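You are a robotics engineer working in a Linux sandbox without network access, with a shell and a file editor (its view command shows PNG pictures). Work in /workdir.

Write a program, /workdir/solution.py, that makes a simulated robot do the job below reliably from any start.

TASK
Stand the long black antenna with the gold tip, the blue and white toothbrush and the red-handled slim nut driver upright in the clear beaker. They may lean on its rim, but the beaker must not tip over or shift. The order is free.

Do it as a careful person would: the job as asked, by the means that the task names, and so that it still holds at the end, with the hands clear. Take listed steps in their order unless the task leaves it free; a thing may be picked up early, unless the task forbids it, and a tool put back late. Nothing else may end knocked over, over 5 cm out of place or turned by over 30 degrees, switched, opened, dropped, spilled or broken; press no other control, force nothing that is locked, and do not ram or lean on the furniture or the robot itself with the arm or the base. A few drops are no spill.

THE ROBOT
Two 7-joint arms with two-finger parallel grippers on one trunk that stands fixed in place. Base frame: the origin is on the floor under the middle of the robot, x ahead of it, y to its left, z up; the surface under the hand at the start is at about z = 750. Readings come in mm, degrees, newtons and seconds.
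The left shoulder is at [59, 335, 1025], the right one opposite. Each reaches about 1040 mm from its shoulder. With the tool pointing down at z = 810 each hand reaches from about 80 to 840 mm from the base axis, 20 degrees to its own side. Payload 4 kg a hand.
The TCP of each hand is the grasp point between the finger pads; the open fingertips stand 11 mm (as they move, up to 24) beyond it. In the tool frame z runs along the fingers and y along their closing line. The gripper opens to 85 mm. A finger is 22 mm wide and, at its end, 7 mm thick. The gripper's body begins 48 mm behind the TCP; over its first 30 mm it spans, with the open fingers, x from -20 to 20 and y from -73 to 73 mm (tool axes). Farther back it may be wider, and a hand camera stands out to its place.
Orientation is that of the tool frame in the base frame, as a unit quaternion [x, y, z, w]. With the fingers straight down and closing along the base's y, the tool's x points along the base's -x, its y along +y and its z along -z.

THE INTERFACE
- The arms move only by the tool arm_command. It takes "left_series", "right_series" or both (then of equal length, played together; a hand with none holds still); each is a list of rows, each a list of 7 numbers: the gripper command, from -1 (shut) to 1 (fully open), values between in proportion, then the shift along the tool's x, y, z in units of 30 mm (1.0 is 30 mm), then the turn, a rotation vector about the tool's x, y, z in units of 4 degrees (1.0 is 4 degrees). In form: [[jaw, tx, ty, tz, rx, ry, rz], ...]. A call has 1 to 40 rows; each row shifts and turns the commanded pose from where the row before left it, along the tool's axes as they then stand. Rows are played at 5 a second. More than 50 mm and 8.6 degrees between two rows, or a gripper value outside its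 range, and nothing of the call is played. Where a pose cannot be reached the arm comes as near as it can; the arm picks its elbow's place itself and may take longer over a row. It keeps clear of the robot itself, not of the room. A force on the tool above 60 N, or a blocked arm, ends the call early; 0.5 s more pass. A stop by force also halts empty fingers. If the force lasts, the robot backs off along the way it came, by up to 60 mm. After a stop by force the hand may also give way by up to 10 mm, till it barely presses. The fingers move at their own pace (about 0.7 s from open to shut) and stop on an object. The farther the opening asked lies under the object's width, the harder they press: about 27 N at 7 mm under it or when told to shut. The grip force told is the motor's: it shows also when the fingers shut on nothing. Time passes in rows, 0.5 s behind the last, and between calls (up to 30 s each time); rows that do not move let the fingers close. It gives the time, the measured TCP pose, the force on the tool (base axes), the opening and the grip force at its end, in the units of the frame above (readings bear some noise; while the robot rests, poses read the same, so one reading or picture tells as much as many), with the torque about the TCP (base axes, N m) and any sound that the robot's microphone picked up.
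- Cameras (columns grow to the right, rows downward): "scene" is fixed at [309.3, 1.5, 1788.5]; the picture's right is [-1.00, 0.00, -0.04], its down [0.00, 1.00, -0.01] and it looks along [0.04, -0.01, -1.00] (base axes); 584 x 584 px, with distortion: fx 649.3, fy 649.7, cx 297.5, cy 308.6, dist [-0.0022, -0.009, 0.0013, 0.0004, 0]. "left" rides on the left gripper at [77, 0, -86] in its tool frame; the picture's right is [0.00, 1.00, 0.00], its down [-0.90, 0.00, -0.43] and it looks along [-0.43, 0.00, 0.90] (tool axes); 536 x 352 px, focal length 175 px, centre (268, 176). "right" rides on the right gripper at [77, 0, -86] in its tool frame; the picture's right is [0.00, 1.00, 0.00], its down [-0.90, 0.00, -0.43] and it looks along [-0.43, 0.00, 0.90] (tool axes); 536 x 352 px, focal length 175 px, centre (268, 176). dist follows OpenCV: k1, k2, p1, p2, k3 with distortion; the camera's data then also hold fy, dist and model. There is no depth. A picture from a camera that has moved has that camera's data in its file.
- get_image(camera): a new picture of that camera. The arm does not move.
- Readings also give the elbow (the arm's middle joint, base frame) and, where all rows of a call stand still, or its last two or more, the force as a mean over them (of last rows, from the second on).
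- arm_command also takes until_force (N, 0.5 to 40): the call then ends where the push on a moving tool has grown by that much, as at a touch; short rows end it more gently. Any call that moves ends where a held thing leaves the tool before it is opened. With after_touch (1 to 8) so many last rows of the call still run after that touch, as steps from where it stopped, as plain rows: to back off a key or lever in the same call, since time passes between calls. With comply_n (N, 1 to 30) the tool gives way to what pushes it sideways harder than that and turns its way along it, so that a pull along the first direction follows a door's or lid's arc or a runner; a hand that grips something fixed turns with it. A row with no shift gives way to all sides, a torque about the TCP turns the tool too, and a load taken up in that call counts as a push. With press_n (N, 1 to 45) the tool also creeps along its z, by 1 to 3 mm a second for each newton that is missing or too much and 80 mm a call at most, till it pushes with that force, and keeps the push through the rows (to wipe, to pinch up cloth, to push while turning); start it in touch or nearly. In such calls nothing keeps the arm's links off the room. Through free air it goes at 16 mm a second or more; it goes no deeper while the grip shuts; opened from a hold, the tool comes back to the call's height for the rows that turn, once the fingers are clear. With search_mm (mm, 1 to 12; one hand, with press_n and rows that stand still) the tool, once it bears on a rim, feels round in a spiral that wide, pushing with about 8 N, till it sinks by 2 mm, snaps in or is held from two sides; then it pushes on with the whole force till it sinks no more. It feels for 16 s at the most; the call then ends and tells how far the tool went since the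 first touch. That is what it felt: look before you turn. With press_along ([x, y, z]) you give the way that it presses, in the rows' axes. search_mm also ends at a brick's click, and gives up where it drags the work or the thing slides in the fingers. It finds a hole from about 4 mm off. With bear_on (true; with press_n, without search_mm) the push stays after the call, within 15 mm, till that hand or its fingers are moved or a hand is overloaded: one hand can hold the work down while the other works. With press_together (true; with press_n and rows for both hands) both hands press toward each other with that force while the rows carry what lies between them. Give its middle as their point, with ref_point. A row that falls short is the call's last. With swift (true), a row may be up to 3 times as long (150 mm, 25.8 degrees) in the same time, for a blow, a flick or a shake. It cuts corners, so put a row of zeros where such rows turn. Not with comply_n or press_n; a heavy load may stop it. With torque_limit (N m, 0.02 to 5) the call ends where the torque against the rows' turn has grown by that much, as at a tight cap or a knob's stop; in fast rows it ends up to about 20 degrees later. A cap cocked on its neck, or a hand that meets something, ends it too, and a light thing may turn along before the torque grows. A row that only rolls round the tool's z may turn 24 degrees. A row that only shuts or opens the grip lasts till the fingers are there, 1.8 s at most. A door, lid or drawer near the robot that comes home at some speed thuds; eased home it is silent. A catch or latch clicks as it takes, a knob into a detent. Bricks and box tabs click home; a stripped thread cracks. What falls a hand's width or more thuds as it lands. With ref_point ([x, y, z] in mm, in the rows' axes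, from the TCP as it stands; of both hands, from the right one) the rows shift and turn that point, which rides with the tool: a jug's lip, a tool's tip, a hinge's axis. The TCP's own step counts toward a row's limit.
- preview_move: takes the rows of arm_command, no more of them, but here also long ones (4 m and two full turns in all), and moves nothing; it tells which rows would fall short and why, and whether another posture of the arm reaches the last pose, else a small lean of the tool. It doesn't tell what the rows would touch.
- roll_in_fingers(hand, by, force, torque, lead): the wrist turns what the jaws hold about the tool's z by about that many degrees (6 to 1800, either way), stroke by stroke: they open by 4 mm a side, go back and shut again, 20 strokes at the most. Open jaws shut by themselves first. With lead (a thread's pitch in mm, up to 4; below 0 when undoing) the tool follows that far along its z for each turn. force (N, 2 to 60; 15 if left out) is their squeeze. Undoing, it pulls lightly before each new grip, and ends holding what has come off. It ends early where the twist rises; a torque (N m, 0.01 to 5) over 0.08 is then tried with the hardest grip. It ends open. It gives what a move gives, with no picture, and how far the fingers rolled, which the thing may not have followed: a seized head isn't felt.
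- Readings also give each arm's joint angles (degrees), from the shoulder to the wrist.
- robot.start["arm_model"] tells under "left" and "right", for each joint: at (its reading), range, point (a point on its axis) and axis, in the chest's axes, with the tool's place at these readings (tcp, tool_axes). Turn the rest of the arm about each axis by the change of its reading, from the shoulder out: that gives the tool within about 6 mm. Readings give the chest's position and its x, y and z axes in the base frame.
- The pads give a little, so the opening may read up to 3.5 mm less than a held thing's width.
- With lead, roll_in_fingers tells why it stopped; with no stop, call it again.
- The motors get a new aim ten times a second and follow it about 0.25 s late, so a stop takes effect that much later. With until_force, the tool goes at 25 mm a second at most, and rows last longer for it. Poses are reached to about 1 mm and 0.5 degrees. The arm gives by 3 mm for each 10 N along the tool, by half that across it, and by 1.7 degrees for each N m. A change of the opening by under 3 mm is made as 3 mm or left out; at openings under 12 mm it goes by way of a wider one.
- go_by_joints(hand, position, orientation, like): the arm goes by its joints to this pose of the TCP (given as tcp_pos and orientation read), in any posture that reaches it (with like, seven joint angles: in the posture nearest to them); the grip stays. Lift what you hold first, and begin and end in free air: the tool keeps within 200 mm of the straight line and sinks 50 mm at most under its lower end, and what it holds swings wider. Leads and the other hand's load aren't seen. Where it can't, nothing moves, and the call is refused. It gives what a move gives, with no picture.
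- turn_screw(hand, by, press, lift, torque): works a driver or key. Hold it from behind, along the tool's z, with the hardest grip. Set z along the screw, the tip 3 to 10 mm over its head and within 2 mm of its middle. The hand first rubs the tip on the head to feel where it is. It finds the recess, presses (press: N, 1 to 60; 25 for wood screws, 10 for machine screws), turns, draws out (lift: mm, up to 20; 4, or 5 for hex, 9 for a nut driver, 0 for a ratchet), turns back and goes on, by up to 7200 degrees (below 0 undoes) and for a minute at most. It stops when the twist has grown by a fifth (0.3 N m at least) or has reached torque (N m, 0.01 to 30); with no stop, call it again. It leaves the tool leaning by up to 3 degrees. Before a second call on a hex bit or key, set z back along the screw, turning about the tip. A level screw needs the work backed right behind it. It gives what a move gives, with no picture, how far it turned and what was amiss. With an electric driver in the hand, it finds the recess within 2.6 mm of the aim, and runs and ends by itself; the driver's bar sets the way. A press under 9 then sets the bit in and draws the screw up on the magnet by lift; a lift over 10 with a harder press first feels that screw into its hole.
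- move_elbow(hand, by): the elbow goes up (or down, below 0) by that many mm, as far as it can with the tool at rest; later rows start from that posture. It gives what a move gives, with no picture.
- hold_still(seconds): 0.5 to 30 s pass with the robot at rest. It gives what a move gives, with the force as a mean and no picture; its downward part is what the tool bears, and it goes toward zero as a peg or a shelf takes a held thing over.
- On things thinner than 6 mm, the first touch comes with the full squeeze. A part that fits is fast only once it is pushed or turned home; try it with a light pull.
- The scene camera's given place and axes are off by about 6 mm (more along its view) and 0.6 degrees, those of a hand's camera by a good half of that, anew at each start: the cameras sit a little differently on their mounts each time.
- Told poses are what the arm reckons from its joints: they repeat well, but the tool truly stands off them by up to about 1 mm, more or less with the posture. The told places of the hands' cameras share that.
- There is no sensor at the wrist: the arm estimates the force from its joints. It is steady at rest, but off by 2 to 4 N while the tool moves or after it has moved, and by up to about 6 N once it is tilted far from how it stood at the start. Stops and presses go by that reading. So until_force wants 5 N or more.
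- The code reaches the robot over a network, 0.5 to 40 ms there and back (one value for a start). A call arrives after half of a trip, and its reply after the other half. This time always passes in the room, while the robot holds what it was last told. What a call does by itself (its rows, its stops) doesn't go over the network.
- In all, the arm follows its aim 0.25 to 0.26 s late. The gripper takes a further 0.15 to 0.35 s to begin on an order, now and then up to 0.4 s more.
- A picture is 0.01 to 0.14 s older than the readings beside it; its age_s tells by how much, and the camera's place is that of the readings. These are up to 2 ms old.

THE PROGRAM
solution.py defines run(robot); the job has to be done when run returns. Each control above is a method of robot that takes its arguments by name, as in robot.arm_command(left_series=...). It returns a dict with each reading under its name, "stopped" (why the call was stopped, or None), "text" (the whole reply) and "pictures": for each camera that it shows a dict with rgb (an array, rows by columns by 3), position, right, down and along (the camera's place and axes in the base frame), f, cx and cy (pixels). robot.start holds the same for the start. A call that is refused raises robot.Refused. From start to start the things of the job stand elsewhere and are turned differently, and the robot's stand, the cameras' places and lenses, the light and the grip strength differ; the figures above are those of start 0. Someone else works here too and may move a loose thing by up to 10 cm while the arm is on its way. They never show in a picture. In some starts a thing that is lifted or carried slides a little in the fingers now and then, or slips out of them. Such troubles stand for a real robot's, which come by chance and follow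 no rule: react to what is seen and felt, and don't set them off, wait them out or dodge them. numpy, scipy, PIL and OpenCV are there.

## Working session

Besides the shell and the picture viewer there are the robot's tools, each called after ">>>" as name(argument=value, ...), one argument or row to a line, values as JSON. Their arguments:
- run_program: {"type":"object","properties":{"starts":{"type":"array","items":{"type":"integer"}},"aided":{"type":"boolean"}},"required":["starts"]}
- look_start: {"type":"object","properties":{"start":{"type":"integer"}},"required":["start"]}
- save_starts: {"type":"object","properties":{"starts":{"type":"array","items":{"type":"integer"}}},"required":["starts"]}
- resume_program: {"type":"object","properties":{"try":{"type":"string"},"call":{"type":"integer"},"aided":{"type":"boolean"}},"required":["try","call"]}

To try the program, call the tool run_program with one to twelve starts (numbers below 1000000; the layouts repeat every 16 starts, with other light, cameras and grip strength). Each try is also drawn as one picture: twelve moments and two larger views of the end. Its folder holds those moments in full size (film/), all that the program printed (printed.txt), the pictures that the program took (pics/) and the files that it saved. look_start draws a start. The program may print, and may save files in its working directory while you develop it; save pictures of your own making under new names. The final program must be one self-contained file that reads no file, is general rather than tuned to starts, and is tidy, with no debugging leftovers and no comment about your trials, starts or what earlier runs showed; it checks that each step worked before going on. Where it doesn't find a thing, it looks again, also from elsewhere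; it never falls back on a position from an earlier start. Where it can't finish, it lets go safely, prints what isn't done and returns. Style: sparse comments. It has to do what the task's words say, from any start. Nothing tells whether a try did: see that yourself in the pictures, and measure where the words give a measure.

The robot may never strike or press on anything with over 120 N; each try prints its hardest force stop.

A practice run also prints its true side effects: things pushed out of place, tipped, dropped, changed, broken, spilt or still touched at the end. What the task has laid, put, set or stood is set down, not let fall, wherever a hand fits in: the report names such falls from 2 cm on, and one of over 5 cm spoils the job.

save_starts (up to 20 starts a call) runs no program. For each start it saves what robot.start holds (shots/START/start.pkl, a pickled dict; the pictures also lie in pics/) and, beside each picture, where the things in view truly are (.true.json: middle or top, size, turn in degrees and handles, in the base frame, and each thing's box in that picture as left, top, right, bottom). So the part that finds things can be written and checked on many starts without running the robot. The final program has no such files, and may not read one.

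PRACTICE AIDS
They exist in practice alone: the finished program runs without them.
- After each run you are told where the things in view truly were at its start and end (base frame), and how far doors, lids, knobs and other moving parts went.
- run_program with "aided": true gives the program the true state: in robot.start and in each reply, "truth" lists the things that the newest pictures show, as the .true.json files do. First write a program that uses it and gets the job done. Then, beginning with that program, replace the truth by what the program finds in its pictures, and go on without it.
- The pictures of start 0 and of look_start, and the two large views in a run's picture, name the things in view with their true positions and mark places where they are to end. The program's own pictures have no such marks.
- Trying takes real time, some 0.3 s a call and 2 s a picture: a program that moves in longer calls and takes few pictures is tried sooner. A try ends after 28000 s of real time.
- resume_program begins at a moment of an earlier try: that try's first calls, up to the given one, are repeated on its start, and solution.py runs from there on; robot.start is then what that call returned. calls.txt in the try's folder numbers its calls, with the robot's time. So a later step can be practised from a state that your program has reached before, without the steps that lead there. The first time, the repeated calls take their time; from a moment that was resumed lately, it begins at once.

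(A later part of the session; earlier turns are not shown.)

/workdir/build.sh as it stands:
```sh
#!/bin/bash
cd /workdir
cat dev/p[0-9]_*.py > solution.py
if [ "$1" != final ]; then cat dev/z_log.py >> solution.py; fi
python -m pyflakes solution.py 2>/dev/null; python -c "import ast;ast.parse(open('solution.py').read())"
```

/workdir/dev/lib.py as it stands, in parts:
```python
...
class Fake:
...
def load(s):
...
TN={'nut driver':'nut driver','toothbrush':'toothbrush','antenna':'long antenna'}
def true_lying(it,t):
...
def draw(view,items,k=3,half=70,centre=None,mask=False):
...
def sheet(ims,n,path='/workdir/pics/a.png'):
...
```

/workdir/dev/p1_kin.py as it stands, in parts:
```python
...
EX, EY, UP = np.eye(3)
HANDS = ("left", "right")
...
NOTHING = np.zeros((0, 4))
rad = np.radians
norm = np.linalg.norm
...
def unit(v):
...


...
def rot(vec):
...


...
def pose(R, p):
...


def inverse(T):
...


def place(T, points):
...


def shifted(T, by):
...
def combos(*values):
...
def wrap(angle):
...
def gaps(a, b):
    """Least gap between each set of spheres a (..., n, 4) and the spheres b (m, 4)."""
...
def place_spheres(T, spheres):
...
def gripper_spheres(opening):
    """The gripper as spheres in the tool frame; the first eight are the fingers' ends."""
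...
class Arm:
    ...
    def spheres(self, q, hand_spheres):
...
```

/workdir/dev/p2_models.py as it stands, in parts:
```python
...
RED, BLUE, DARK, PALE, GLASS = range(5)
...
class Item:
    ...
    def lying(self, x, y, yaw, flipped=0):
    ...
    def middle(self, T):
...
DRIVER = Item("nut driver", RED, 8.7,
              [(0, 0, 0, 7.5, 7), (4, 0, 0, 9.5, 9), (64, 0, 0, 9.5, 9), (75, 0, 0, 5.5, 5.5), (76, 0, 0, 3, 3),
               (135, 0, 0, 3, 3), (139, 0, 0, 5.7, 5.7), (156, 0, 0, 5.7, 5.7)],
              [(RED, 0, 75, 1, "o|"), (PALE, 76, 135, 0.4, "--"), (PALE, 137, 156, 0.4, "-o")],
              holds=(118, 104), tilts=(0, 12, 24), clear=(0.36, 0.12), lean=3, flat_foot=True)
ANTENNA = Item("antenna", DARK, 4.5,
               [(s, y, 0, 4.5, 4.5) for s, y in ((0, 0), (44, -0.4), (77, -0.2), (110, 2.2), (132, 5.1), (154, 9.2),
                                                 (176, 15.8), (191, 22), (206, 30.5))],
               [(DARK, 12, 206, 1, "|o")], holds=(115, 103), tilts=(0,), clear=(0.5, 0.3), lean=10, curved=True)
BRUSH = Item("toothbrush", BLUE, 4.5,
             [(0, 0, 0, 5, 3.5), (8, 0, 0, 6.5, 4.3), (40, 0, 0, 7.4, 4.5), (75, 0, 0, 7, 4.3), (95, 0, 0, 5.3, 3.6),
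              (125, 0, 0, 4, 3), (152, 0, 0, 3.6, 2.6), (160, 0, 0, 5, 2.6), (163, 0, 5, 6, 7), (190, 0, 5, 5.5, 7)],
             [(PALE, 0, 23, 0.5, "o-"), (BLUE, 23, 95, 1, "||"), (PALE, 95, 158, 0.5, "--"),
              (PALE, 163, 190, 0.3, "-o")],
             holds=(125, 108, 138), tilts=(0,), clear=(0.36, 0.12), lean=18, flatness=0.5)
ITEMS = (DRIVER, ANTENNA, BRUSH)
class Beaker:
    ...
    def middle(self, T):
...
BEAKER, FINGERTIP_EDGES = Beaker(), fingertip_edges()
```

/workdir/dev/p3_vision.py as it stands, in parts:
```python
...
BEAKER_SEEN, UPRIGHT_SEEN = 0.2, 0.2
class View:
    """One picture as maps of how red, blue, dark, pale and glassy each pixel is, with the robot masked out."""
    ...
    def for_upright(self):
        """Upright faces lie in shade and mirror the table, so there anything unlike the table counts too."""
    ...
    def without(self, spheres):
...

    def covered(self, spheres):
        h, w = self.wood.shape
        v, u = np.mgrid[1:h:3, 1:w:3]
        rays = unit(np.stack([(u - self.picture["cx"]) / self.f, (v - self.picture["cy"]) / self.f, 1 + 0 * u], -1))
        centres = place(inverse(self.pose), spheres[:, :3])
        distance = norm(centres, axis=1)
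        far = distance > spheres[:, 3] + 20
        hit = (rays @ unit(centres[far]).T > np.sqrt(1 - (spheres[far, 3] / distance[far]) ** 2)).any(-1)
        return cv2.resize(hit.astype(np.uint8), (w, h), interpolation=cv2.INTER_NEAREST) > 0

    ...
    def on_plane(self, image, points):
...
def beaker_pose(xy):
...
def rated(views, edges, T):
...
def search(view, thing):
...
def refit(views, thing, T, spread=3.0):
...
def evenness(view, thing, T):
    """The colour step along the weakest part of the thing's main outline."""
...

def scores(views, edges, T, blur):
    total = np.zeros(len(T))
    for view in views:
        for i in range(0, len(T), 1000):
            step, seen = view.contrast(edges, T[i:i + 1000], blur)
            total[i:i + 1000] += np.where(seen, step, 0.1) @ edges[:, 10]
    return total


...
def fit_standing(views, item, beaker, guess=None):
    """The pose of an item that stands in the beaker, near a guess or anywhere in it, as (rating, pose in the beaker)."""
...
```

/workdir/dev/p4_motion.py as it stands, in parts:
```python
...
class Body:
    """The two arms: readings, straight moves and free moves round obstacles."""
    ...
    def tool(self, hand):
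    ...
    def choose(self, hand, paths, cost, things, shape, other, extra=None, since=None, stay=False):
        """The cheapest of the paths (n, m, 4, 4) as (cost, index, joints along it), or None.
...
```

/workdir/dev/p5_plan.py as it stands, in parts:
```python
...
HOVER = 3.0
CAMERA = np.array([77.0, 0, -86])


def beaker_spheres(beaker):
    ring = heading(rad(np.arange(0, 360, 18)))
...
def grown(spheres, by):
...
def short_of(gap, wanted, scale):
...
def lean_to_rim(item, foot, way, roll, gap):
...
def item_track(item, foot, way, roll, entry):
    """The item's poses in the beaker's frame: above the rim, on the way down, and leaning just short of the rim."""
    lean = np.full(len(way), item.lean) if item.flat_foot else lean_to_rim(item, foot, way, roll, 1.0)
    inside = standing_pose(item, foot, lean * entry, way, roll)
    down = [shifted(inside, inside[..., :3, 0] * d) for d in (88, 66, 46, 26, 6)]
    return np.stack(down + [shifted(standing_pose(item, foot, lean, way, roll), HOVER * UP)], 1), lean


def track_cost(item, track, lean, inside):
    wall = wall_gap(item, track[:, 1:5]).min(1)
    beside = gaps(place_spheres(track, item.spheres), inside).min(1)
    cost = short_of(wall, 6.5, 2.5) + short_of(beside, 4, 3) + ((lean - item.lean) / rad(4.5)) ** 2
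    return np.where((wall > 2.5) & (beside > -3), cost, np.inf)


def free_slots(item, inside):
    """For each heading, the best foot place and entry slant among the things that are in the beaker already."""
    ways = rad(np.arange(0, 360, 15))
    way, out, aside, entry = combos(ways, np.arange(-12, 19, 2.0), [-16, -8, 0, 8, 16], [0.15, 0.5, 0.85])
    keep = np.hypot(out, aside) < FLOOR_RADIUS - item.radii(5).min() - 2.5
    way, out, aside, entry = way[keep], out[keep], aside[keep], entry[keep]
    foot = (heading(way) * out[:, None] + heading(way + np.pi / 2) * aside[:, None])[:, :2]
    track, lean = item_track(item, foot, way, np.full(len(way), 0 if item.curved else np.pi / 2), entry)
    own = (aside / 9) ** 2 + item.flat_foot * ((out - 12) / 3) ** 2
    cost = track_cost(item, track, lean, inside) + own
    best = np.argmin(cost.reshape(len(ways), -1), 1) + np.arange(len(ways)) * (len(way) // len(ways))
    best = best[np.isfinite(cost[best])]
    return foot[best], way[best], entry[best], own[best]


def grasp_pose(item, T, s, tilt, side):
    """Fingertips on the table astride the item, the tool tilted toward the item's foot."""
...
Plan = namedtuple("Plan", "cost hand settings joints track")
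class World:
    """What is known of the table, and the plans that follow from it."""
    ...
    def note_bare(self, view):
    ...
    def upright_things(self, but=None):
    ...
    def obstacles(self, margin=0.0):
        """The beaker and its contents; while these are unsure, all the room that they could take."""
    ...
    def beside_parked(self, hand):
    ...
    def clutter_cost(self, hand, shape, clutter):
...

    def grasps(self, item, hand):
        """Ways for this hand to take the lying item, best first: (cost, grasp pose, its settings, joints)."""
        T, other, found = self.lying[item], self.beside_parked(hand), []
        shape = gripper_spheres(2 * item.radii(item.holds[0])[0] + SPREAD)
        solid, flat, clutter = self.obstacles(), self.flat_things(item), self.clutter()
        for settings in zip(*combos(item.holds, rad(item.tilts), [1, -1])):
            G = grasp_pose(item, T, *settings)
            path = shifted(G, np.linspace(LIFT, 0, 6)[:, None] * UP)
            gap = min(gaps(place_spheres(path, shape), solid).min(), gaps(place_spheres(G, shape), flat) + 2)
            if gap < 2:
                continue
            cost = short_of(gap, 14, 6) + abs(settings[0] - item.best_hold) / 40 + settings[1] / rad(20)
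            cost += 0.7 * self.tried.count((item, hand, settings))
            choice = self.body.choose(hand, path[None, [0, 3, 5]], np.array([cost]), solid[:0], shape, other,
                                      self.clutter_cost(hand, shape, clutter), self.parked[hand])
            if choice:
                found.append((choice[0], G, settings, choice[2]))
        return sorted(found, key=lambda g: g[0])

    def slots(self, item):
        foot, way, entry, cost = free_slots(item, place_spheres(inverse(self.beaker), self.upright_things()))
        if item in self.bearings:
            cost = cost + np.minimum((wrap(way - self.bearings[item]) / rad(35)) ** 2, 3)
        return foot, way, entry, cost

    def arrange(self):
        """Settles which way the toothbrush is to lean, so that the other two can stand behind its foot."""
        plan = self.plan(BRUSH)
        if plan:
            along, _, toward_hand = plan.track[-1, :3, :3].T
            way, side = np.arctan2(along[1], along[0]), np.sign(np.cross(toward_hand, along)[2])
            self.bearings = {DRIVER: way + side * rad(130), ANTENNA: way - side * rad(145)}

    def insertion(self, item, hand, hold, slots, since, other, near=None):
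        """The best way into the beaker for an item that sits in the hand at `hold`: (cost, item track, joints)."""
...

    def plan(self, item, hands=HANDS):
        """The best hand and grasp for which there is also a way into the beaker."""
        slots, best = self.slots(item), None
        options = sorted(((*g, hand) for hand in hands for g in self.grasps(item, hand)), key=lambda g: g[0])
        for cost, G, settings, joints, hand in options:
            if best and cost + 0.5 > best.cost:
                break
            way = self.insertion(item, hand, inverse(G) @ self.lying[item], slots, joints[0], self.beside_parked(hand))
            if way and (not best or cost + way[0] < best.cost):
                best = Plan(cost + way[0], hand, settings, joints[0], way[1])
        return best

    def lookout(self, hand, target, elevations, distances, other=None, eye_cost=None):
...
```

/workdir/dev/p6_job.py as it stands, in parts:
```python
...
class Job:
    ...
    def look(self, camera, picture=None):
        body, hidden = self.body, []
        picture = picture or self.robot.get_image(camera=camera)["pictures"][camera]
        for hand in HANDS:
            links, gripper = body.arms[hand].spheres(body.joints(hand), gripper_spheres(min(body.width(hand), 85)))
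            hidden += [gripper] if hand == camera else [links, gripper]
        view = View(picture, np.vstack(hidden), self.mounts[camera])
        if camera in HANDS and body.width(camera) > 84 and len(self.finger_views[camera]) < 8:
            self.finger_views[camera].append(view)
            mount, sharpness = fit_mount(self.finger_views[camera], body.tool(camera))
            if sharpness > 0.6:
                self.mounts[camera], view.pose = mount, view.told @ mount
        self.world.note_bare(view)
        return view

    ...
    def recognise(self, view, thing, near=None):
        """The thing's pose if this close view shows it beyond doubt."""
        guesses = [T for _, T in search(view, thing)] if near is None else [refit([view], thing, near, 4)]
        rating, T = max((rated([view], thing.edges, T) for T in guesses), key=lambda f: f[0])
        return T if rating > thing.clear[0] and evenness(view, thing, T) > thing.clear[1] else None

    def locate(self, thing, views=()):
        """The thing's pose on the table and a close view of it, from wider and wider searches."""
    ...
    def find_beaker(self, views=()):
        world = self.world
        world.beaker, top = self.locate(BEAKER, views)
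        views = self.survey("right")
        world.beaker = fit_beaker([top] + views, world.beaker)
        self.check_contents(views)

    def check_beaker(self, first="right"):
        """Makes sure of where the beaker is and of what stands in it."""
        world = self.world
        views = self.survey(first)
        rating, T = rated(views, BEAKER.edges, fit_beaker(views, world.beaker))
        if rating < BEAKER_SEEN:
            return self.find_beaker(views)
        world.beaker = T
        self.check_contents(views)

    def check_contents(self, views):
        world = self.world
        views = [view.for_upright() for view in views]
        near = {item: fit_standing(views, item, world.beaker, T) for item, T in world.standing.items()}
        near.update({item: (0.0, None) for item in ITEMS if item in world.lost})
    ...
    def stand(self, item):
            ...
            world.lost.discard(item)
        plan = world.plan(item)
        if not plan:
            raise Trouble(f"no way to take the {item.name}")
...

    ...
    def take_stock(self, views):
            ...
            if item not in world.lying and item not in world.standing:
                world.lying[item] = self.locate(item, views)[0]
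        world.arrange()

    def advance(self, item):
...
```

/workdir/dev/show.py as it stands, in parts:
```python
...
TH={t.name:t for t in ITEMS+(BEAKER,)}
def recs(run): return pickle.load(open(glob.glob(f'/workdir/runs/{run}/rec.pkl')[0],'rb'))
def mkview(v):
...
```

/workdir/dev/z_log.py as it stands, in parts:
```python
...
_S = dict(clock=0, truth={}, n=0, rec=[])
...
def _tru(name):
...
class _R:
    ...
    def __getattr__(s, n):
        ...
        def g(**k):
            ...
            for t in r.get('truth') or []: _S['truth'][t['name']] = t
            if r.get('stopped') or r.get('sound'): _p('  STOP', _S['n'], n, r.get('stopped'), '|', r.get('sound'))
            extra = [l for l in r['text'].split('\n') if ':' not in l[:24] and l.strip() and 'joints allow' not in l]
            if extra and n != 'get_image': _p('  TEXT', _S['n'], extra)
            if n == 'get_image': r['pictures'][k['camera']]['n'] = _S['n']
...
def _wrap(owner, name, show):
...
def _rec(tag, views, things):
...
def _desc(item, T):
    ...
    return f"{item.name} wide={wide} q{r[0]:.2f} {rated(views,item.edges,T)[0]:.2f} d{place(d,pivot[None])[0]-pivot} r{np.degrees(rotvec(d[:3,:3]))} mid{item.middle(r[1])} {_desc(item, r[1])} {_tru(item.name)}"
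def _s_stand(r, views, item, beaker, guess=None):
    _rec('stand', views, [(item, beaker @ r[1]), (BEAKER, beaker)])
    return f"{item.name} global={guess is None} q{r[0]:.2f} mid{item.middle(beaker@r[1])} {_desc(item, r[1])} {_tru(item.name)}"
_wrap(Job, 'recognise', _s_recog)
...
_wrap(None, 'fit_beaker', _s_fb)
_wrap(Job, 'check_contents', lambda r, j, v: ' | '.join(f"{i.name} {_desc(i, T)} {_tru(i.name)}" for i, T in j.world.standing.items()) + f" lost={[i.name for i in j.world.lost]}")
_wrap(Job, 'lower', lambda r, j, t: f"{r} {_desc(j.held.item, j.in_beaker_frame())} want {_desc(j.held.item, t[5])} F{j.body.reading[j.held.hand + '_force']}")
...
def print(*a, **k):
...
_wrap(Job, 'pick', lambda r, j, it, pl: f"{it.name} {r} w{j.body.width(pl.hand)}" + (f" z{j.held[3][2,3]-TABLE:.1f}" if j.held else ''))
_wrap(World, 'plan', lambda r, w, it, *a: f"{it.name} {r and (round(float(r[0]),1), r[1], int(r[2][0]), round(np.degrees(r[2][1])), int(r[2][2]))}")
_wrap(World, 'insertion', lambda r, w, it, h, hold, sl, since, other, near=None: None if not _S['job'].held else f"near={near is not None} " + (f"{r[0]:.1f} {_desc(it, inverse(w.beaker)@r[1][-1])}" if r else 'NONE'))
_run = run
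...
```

```bash
cd /workdir && cat > /tmp/t5.py <<'EOF'
import sys; sys.argv=['x']
exec(open('/workdir/dev/show.py').read().split("if __name__")[0])
d,TR=load(3); B=Body(Fake(d)); W=World(B)
R=recs('012_start3')
for r in R[:30]:
    for v in r[2]: W.note_bare(mkview(v))
hid=np.vstack([B.spheres(k) for k in HANDS])
for c in ('scene','left','right'): W.note_bare(View(d['pictures'][c],hid))
W.beaker=beaker_pose(TR['beaker']['centre']); W.lying={it:true_lying(it,TR[TN[it.name]]) for it in ITEMS}
W.arrange(); print({k.name:np.degrees(v) for k,v in W.bearings.items()})
for i in (28,29):
    (n,T),(_,Bk)=R[i][3]; W.standing[TH[n]]=inverse(Bk)@T; del W.lying[TH[n]]
foot,way,entry,cost=W.slots(BRUSH)
ins=place_spheres(inverse(W.beaker),W.upright_things())
track,lean=item_track(BRUSH,foot,way,np.full(len(way),np.pi/2),entry)
tc=track_cost(BRUSH,track,lean,ins)
for k in range(len(way)):
    sl=tuple(a[k:k+1] for a in (foot,way,entry,cost)); out=[]
    for h in HANDS:
        for g in W.grasps(BRUSH,h)[:4]:
            w=W.insertion(BRUSH,h,inverse(g[1])@W.lying[BRUSH],sl,g[3][0],W.beside_parked(h))
            out.append(f'{g[0]+w[0]:.1f}' if w else '-')
        out.append('|')
    print(int(np.degrees(way[k])),foot[k],entry[k],f'lean {np.degrees(lean[k]):.0f} own {cost[k]:.1f} track {tc[k]:.1f} beside {gaps(place_spheres(track[k],BRUSH.spheres),ins).min():.1f}',*out)
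EOF
OMP_NUM_THREADS=1 python /tmp/t5.py
```

```text
{'nut driver': np.float64(-160.00000000000003), 'antenna': np.float64(114.99999999999997)}
0 [8. 0.] 0.5 lean 16 own 0.0 track 0.4 beside 2.9 - - - - | - - - - |
14 [7.73 2.07] 0.5 lean 16 own 0.0 track 0.4 beside 3.0 - - - - | - - - - |
29 [6.93 4.  ] 0.15 lean 16 own 0.0 track 0.7 beside 2.2 - - - - | - - - - |
45 [ 8.49 -2.83] 0.5 lean 18 own 0.8 track 0.1 beside 3.3 - - - - | - - - - |
59 [ 8.93 -0.54] 0.15 lean 18 own 0.8 track 0.6 beside 1.8 - - - - | - - - - |
75 [15.45 -4.14] 0.15 lean 16 own 3.2 track 0.3 beside 4.2 - - - - | - - - - |
90 [-8. 14.] 0.5 lean 9 own 0.8 track 4.9 beside 1.1 - 12.2 12.9 - | - - - - |
105 [-3.11 11.59] 0.5 lean 13 own 0.0 track 3.1 beside 0.1 - - - - | - - - - |
119 [-7.   12.12] 0.5 lean 11 own 0.0 track 5.0 beside -0.6 - - - - | - - - - |
135 [4.24 7.07] 0.15 lean 19 own 0.8 track 2.7 beside -0.9 - - - - | - - - - |
150 [0.54 8.93] 0.5 lean 18 own 0.8 track 3.3 beside -1.4 - - - - | - - - - |
165 [-9.52 10.83] 0.5 lean 11 own 0.8 track 7.4 beside -2.7 - 12.0 13.3 - | - 11.8 13.3 12.2 |
180 [-4. 16.] 0.5 lean 13 own 3.2 track 2.8 beside 0.9 - 8.1 9.0 - | - 7.9 8.9 8.3 |
195 [-2.21 15.97] 0.5 lean 18 own 3.2 track 2.7 beside -0.8 10.9 10.2 10.6 - | 10.7 10.0 10.5 10.0 |
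210 [  9.73 -12.86] 0.15 lean 18 own 3.2 track 0.9 beside 1.5 - - - - | - - - - |
225 [12.73 -9.9 ] 0.5 lean 18 own 3.2 track 0.2 beside 3.6 - - - - | - - - - |
239 [14.86 -6.27] 0.5 lean 18 own 3.2 track 0.2 beside 5.5 - - - - | - - - - |
255 [ 6.17 -7.87] 0.5 lean 16 own 0.8 track 1.4 beside 0.8 - - - - | - - - - |
270 [ 8. -4.] 0.5 lean 18 own 0.8 track 0.4 beside 2.0 - - - - | - - - - |
285 [ 8.76 -1.79] 0.5 lean 18 own 0.8 track 0.1 beside 3.0 - - - - | - - - - |
300 [8.93 0.54] 0.5 lean 18 own 0.8 track 0.0 beside 3.6 - - - - | - - - - |
315 [8.49 2.83] 0.5 lean 18 own 0.8 track 0.0 beside 3.9 - - - - | - - - - |
330 [ 8.66 -5.  ] 0.5 lean 14 own 0.0 track 0.8 beside 3.7 - - - - | - - - - |
345 [ 7.73 -2.07] 0.5 lean 16 own 0.0 track 0.5 beside 2.5 - - - - | - - - - |
```

```bash
cd /workdir && cat > /tmp/sv.py <<'EOF'
import sys
args=sys.argv[1:]; sys.argv=['x']
exec(open('/workdir/dev/show.py').read().split("if __name__")[0])
ims=[]
for run in args:
    R=recs(run); n=R[-1][1]; last=[r for r in R if r[0]=='stand']; n=last[-1][1]; last=[r for r in last if r[1]==n]
    th={r[3][0][0]:r[3][0][1] for r in last}
    for v in last[0][2]:
        V=mkview(v); c=last[0][3][1][1][:3,3]+95*UP
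        ims+= [draw(V,[],2.2,85,c), draw(V,[(TH[k].edges,T) for k,T in th.items()],2.2,85,c)]
sheet(ims,4)
EOF
OMP_NUM_THREADS=1 python /tmp/sv.py 012_start3 012_start0 012_start4
```

```text
(no output)
```

View /workdir/pics/a.png

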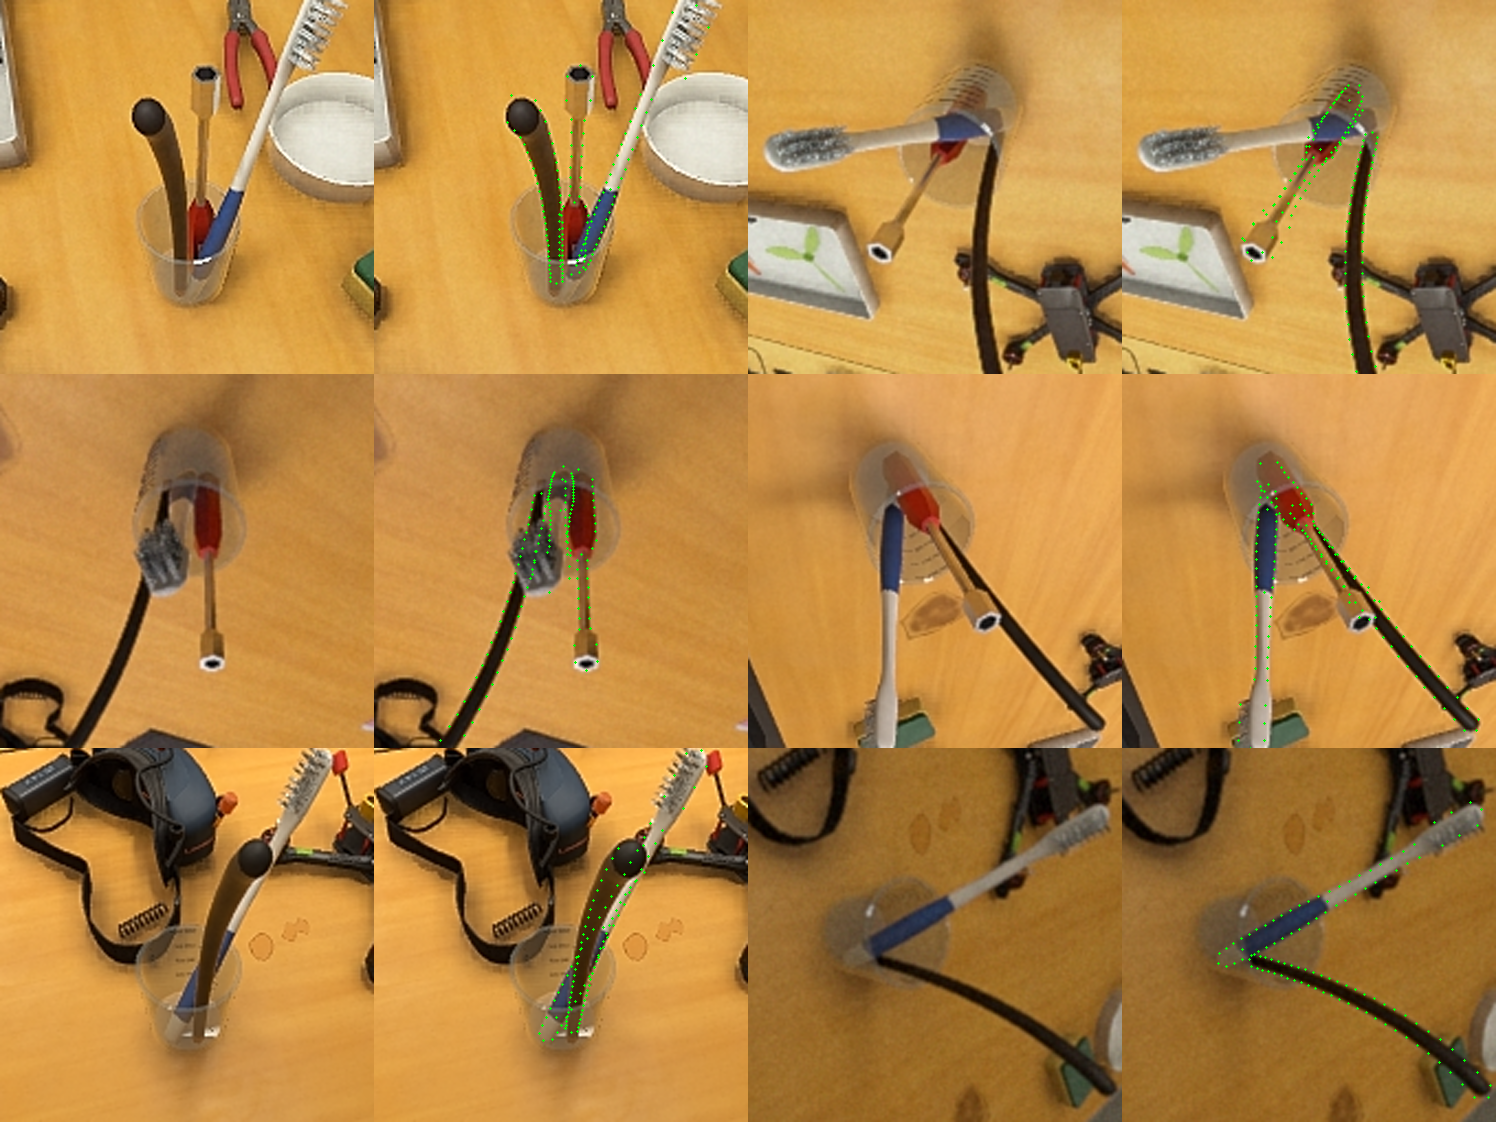

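```bash
cd /workdir && python - <<'EOF'
def sub(p, pairs):
    s=open(p).read()
    for a,b in pairs:
        assert s.count(a)==1,(p,s.count(a),a)
        s=s.replace(a,b)
    open(p,'w').write(s)
sub('dev/p5_plan.py',[
("lean_to_rim(item, foot, way, roll, 1.0)","lean_to_rim(item, foot, way, roll, 1.8)"),
("short_of(wall, 6.5, 2.5)","short_of(wall, 5.5, 2.5)"),
('''def free_slots(item, inside):
    """For each heading, the best foot place and entry slant among the things that are in the beaker already."""
    ways = rad(np.arange(0, 360, 15))
''','''def free_slots(item, inside, ways):
    """For each heading, the best foot place and entry slant among the things that are in the beaker already."""
'''),
("((out - 12) / 3) ** 2","((out - 14) / 2) ** 2"),
('''    def grasps(self, item, hand):
        """Ways for this hand to take the lying item, best first: (cost, grasp pose, its settings, joints)."""
        T, other, found = self.lying[item], self.beside_parked(hand), []
''','''    def grasps(self, item):
        """Ways to take the lying item, best first."""
        T, found = self.lying[item], []
'''),
('''            cost += 0.7 * self.tried.count((item, hand, settings))
            choice = self.body.choose(hand, path[None, [0, 3, 5]], np.array([cost]), solid[:0], shape, other,
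                                      self.clutter_cost(hand, shape, clutter), self.parked[hand])
            if choice:
                found.append((choice[0], G, settings, choice[2]))
        return sorted(found, key=lambda g: g[0])
''','''            for hand in HANDS:
                choice = self.body.choose(hand, path[None, [0, 3, 5]], np.array([cost]), NOTHING, shape,
                                          self.beside_parked(hand), self.clutter_cost(hand, shape, clutter),
                                          self.parked[hand])
                if choice:
                    repeats = self.tried.count((item, hand, settings))
                    found.append(Plan(choice[0] + 0.7 * repeats, hand, settings, choice[2][0], None))
        return sorted(found, key=lambda plan: plan.cost)
'''),
('''    def slots(self, item):
        foot, way, entry, cost = free_slots(item, place_spheres(inverse(self.beaker), self.upright_things()))
        if item in self.bearings:
            cost = cost + np.minimum((wrap(way - self.bearings[item]) / rad(35)) ** 2, 3)
        return foot, way, entry, cost

    def arrange(self):
        """Settles which way the toothbrush is to lean, so that the other two can stand behind its foot."""
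        plan = self.plan(BRUSH)
        if plan:
            along, _, toward_hand = plan.track[-1, :3, :3].T
            way, side = np.arctan2(along[1], along[0]), np.sign(np.cross(toward_hand, along)[2])
            self.bearings = {DRIVER: way + side * rad(130), ANTENNA: way - side * rad(145)}
''','''    def slots(self, item, turns=rad(np.arange(0, 360, 15))):
        bearing = self.bearings.get(item, 0.0)
        inside = place_spheres(inverse(self.beaker), self.upright_things())
        foot, way, entry, cost = free_slots(item, inside, bearing + turns)
        return foot, way, entry, cost + (item in self.bearings) * np.minimum((wrap(way - bearing) / rad(20)) ** 2, 4)

    def arrange(self):
        """Settles which way each item is to lean, by playing the rest of the job through for each choice."""
        grasps = {item: list({(plan.hand, plan.settings[2]): plan for plan in self.grasps(item)[::-1]}.values())
                  for item in ITEMS if item in self.lying}
        least = np.inf
        for way, side in zip(*combos(rad(np.arange(0, 360, 20)), (1, -1))):
            trial = copy.copy(self)
            trial.lying, trial.standing = dict(self.lying), dict(self.standing)
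            trial.bearings = {item: way + side * offset for item, offset in FORMATION.items()}
            leans = {item: item.middle(T) for item, T in self.standing.items()}
            total = sum((wrap(np.arctan2(y, x) - trial.bearings[item]) / rad(20)) ** 2 for item, (x, y, _) in leans.items())
            for item in grasps:
                plan = total < least and trial.plan(item, trial.slots(item, np.zeros(1)), grasps[item])
                total += plan.cost if plan else 25
                if plan:
                    trial.standing[item] = inverse(self.beaker) @ shifted(plan.track[-1], -HOVER * UP)
                    del trial.lying[item]
            if total < least:
                least, self.bearings = total, trial.bearings
'''),
('''    def plan(self, item, hands=HANDS):
        """The best hand and grasp for which there is also a way into the beaker."""
        slots, best = self.slots(item), None
        options = sorted(((*g, hand) for hand in hands for g in self.grasps(item, hand)), key=lambda g: g[0])
        for cost, G, settings, joints, hand in options:
            if best and cost + 0.5 > best.cost:
                break
            way = self.insertion(item, hand, inverse(G) @ self.lying[item], slots, joints[0], self.beside_parked(hand))
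            if way and (not best or cost + way[0] < best.cost):
                best = Plan(cost + way[0], hand, settings, joints[0], way[1])
        return best
''','''    def plan(self, item, slots, grasps):
        """The best of the grasps for which there is also a way into the beaker."""
        T, best = self.lying[item], None
        for grasp in sorted(grasps, key=lambda plan: plan.cost):
            if best and grasp.cost + 0.5 > best.cost:
                break
            hold = inverse(grasp_pose(item, T, *grasp.settings)) @ T
            way = self.insertion(item, grasp.hand, hold, slots, grasp.joints, self.beside_parked(grasp.hand))
            if way and (not best or grasp.cost + way[0] < best.cost):
                best = grasp._replace(cost=grasp.cost + way[0], track=way[1])
        return best
'''),
('''CAMERA = np.array([77.0, 0, -86])
''','''CAMERA = np.array([77.0, 0, -86])
# The toothbrush's foot slides on the glass, so the other two stand close together behind it.
FORMATION = {DRIVER: rad(130), ANTENNA: rad(-145), BRUSH: 0.0}
'''),
])
sub('dev/p2_models.py',[("lean=3, flat_foot","lean=2, flat_foot")])
sub('dev/p3_vision.py',[
('''    def covered(self, spheres):
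''','''    def trued(self, seen, true):
        """The view turned about its eye, so that what appeared at `seen` lies at `true`."""
        view, eye = copy.copy(self), self.pose[:3, 3]
        view.pose = pose(rot(np.cross(unit(seen - eye), unit(true - eye))) @ self.pose[:3, :3], eye)
        return view

    def covered(self, spheres):
'''),
('''def scores(views''','''def colour_share(views, item, T):
    """How much of the item's coloured part shows its colour, in the view that shows most."""
    middles = place(T, item.edges[item.edges[:, 9] == item.colour, :3])
    shown = [view.on_plane(view.maps[item.colour], middles) for view in views]
    return max(np.mean(seen & (value > 0.75)) for value, seen in shown)


def scores(views'''),
])
sub('dev/p6_job.py',[
('''        """The thing's pose if this close view shows it beyond doubt."""
        guesses = [T for _, T in search(view, thing)] if near is None else [refit([view], thing, near, 4)]
        rating, T = max((rated([view], thing.edges, T) for T in guesses), key=lambda f: f[0])
        return T if rating > thing.clear[0] and evenness(view, thing, T) > thing.clear[1] else None
''','''        """The thing's pose if this close view shows it beyond doubt, or shows it well enough where it is expected."""
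        if near is not None:
            rating, T = rated([view], thing.edges, refit([view], thing, near, 4))
            return T if rating > 0.6 * thing.clear[0] else None
        rating, T = max(search(view, thing), key=lambda f: f[0])
        return T if rating > thing.clear[0] and evenness(view, thing, T) > thing.clear[1] else None
'''),
('''        world.beaker = T
        self.check_contents(views)
''','''        world.beaker = T if norm(T - world.beaker) > 3 else (T + world.beaker) / 2
        self.check_contents(views)
'''),
('''        world = self.world
        views = [view.for_upright() for view in views]
        near = {item: fit_standing(views, item, world.beaker, T) for item, T in world.standing.items()}
        near.update({item: (0.0, None) for item in ITEMS if item in world.lost})
        world.standing = {item: T for item, (rating, T) in near.items() if rating > UPRIGHT_SEEN}
        for item in sorted(near, key=lambda item: -near[item][0]):
            others = grown(world.upright_things(but=item), 1)
            rest = [view.without(others) for view in views]
            rating, T = fit_standing(rest, item, world.beaker)
            if near[item][1] is not None:
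                kept = rated(rest, item.edges, world.beaker @ near[item][1])[0]
                if rating < kept + 0.04:
                    rating, T = max(kept, near[item][0]), near[item][1]
            if rating > UPRIGHT_SEEN:
                world.standing[item] = T
                world.lost.discard(item)
            else:
                world.lost.add(item)
        world.unsure = False
''','''        """Finds each item that was let go over the beaker in it, or notes it as lost."""
        world = self.world
        upright = [view.for_upright() for view in views]
        for item, T in world.standing.items():
            world.standing[item] = fit_standing(upright, item, world.beaker, T)[1]
        for item in (item for item in ITEMS if item in world.standing or item in world.lost):
            rest = [view.without(grown(world.upright_things(but=item), 1)) for view in upright]
            guesses = [world.standing.pop(item), None] if item in world.standing else [None]
            rating, T = max((fit_standing(rest, item, world.beaker, guess) for guess in guesses), key=lambda f: f[0])
            if stands_out(views, item, world.beaker @ T, rating):
                world.standing[item] = T
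                world.lost.discard(item)
            else:
                world.lost.add(item)
        world.unsure = False
'''),
('''        if rating < BEAKER_SEEN:
            world.unsure = True
            return False
        world.beaker = beaker_pose(0.6 * world.beaker[:2, 3] + 0.4 * beaker[:2, 3])
        views = [view.for_upright().without(world.upright_things())]
''','''        if rating < BEAKER_SEEN or norm(beaker - world.beaker) > 6:
            world.unsure = True
            return False
        view = view.trued(BEAKER.middle(beaker), BEAKER.middle(world.beaker))
        views = [view.for_upright().without(world.upright_things())]
'''),
('''        plan = world.plan(item)
''','''        if len(world.lying) > 1:
            world.arrange()
        plan = world.plan(item, world.slots(item), world.grasps(item))
'''),
('''                world.lying[item] = self.locate(item, views)[0]
        world.arrange()
''','''                world.lying[item] = self.locate(item, views)[0]
'''),
])
sub('dev/p3_vision.py',[
('''def colour_share(views, item, T):
    """How much of the item's coloured part shows its colour, in the view that shows most."""
    middles = place(T, item.edges[item.edges[:, 9] == item.colour, :3])
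    shown = [view.on_plane(view.maps[item.colour], middles) for view in views]
    return max(np.mean(seen & (value > 0.75)) for value, seen in shown)
''','''def colour_share(view, item, T):
    value, seen = view.on_plane(view.maps[item.colour], place(T, item.edges[item.edges[:, 9] == item.colour, :3]))
    return np.mean(seen & (value > 0.7))


def stands_out(views, item, T, rating):
    """Whether an item fitted behind the glass is really there: by its outline, and by its colour in one view."""
    return rating > (0.3 if item.colour == DARK else 0.13) and max(colour_share(v, item, T) for v in views) > 0.15
''')])
sub('dev/z_log.py',[
("""_wrap(World, 'plan', lambda r, w, it, *a: f""","""_wrap(None, 'stands_out', lambda r, v, it, T, q: f"{it.name} {r} q{q:.2f} colour{[round(float(colour_share(x, it, T)), 2) for x in v]}")
_wrap(World, 'arrange', lambda r, w: str({k.name: round(np.degrees(wrap(v))) for k, v in w.bearings.items()}))
_wrap(World, 'plan', lambda r, w, it, *a: None if w is not _S['job'].world else f"""),
("""None if not _S['job'].held else""","""None if not _S['job'].held or w is not _S['job'].world else"""),
("""def _s_stand(r, views, item, beaker, guess=None):
""","""def _s_stand(r, views, item, beaker, guess=None):
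    if guess is not None: return None
"""),
("""_wrap(Job, 'check_contents', lambda r, j, v: ' | '.join(f"{i.name} {_desc(i, T)} {_tru(i.name)}" for i, T in j.world.standing.items()) + f" lost={[i.name for i in j.world.lost]}")""",
"""_wrap(Job, 'check_contents', lambda r, j, v: (_rec('survey', v, [(i, j.world.beaker @ T) for i, T in j.world.standing.items()] + [(BEAKER, j.world.beaker)]) or '') + ''.join(f"\\n      IN {i.name} {_desc(i, T)} mid{i.middle(j.world.beaker @ T)} {_tru(i.name)}" for i, T in j.world.standing.items()) + f" lost={[i.name for i in j.world.lost]}")"""),
("""    _rec('stand', views, [(item, beaker @ r[1]), (BEAKER, beaker)])
""",""),
("""            if extra and n != 'get_image'""","""            if extra and n != 'get_image' and not r.get('stopped')"""),
("""r.get('stopped'), '|', r.get('sound'))""","""(r.get('stopped') or '')[:75], '|', r.get('sound'))"""),
])
EOF
cat > /tmp/t.py <<'EOF'
exec(open('/workdir/dev/lib.py').read())
def world(s):
    d,TR=load(s); B=Body(Fake(d)); W=World(B); hid=np.vstack([B.spheres(k) for k in HANDS])
    for c in ('scene','left','right'): W.note_bare(View(d['pictures'][c],hid))
    W.beaker=beaker_pose(TR['beaker']['centre']); W.lying={it:true_lying(it,TR[TN[it.name]]) for it in ITEMS}
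    return W
def play(W):
    line=''; t=time.time()
    for it in ITEMS:
        if len(W.lying)>1: W.arrange()
        p=W.plan(it,W.slots(it),W.grasps(it))
        if not p: line+=f' | {it.name} NONE {[g.hand[0] for g in W.grasps(it)]}'; continue
        c,h,st,q,track=p; G=grasp_pose(it,W.lying[it],*st); hold=inverse(G)@W.lying[it]
        F=track[-1]; tool=F@inverse(hold); ax=F[:3,0]; S=inverse(W.beaker)@shifted(F,-HOVER*UP)
        g=gaps(place_spheres(track,it.spheres),W.upright_things()).min()
        gg=gaps(place_spheres(track@inverse(hold),gripper_spheres(22)),W.obstacles()).min()
        W.standing[it]=S; del W.lying[it]
        line+=f' | {h[0]} {c:.1f} s{st[0]} r{norm(S[:2,3]):.0f} l{np.degrees(np.arccos(ax[2])):.0f}@{np.degrees(np.arctan2(ax[1],ax[0])):.0f} fr{np.degrees(np.arctan2(-tool[1,2],-tool[0,2])):.0f} g{min(g,99):.0f} G{gg:.0f}'
    return line+f' {time.time()-t:.0f}s'
if __name__=='__main__':
  for s in map(int,sys.argv[1:]): print(f'{s:2d}',play(world(s)),flush=True)
EOF
./build.sh; export OMP_NUM_THREADS=1; (python /tmp/t.py 0 1 2 3 4 5 6 7 > /tmp/o1 2>&1 &) ; python /tmp/t.py 8 9 10 11 12 13 14 15; sleep 15; cat /tmp/o1
```

```text
 8  | l 0.9 s118 r14 l2@-70 fr110 g99 G36 | l 2.1 s115 r13 l10@30 fr105 g7 G13 | l 1.9 s125 r5 l14@160 fr85 g3 G17 21s
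 9  | r 1.3 s118 r14 l2@-90 fr-75 g99 G39 | l 2.0 s115 r13 l10@-5 fr70 g5 G12 | l 1.9 s125 r5 l14@140 fr50 g3 G13 19s
10  | l 1.0 s118 r14 l2@130 fr85 g99 G39 | r 2.2 s115 r13 l10@-130 fr-55 g7 G13 | r 1.9 s125 r5 l14@0 fr-75 g3 G17 23s
11  | l 0.8 s118 r14 l2@-70 fr110 g99 G36 | l 2.1 s115 r13 l10@30 fr105 g7 G13 | l 6.2 s125 r5 l14@160 fr85 g3 G17 29s
12  | r 1.2 s118 r14 l2@-90 fr105 g99 G36 | l 2.4 s115 r13 l10@10 fr85 g7 G13 | l 2.3 s125 r5 l14@140 fr65 g3 G17 22s
13  | r 1.5 s118 r14 l2@-90 fr-60 g99 G39 | l 2.1 s115 r13 l10@-5 fr70 g5 G12 | l 2.0 s125 r5 l14@140 fr50 g3 G13 19s
14  | l 0.8 s118 r14 l2@-110 fr40 g99 G36 | l 2.0 s115 r13 l10@-10 fr65 g7 G13 | l 2.1 s125 r5 l14@120 fr45 g3 G17 28s
15  | l 0.9 s118 r14 l2@-110 fr70 g99 G36 | l 2.1 s115 r13 l10@-10 fr65 g7 G13 | l 2.0 s125 r5 l14@120 fr45 g3 G17 24s
 0  | l 0.9 s118 r14 l2@-110 fr40 g99 G36 | l 1.9 s115 r13 l10@-10 fr65 g7 G13 | l 2.0 s125 r5 l14@120 fr45 g3 G17 27s
 1  | l 1.0 s118 r14 l2@-130 fr65 g99 G36 | l 4.6 s115 r13 l10@145 fr70 g5 G13 | r 2.1 s125 r5 l14@0 fr-75 g3 G11 15s
 2  | r 0.9 s118 r14 l2@-70 fr-70 g99 G39 | l 2.0 s115 r13 l10@15 fr90 g5 G12 | l 2.0 s125 r5 l14@160 fr85 g3 G17 24s
 3  | l 0.8 s118 r14 l2@-50 fr115 g99 G36 | l 2.1 s115 r13 l10@50 fr125 g7 G13 | r 2.0 s125 r5 l14@180 fr105 g3 G17 23s
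 4  | l 1.8 s118 r14 l2@110 fr80 g99 G39 | r 2.3 s115 r13 l10@-165 fr-90 g5 G12 | r 3.4 s108 r5 l14@-20 fr-110 g3 G12 28s
 5  | l 0.8 s118 r14 l2@-90 fr75 g99 G36 | l 2.2 s115 r13 l10@-5 fr70 g5 G12 | l 1.9 s125 r5 l14@140 fr65 g3 G17 24s
 6  | l 0.8 s118 r14 l2@-70 fr80 g99 G36 | l 2.0 s115 r13 l10@15 fr90 g5 G12 | l 1.8 s125 r5 l14@160 fr85 g3 G17 24s
 7  | l 1.5 s118 r14 l2@-90 fr75 g99 G41 | l 2.0 s115 r13 l10@-5 fr70 g5 G12 | l 3.8 s108 r5 l14@140 fr50 g3 G12 23s
```

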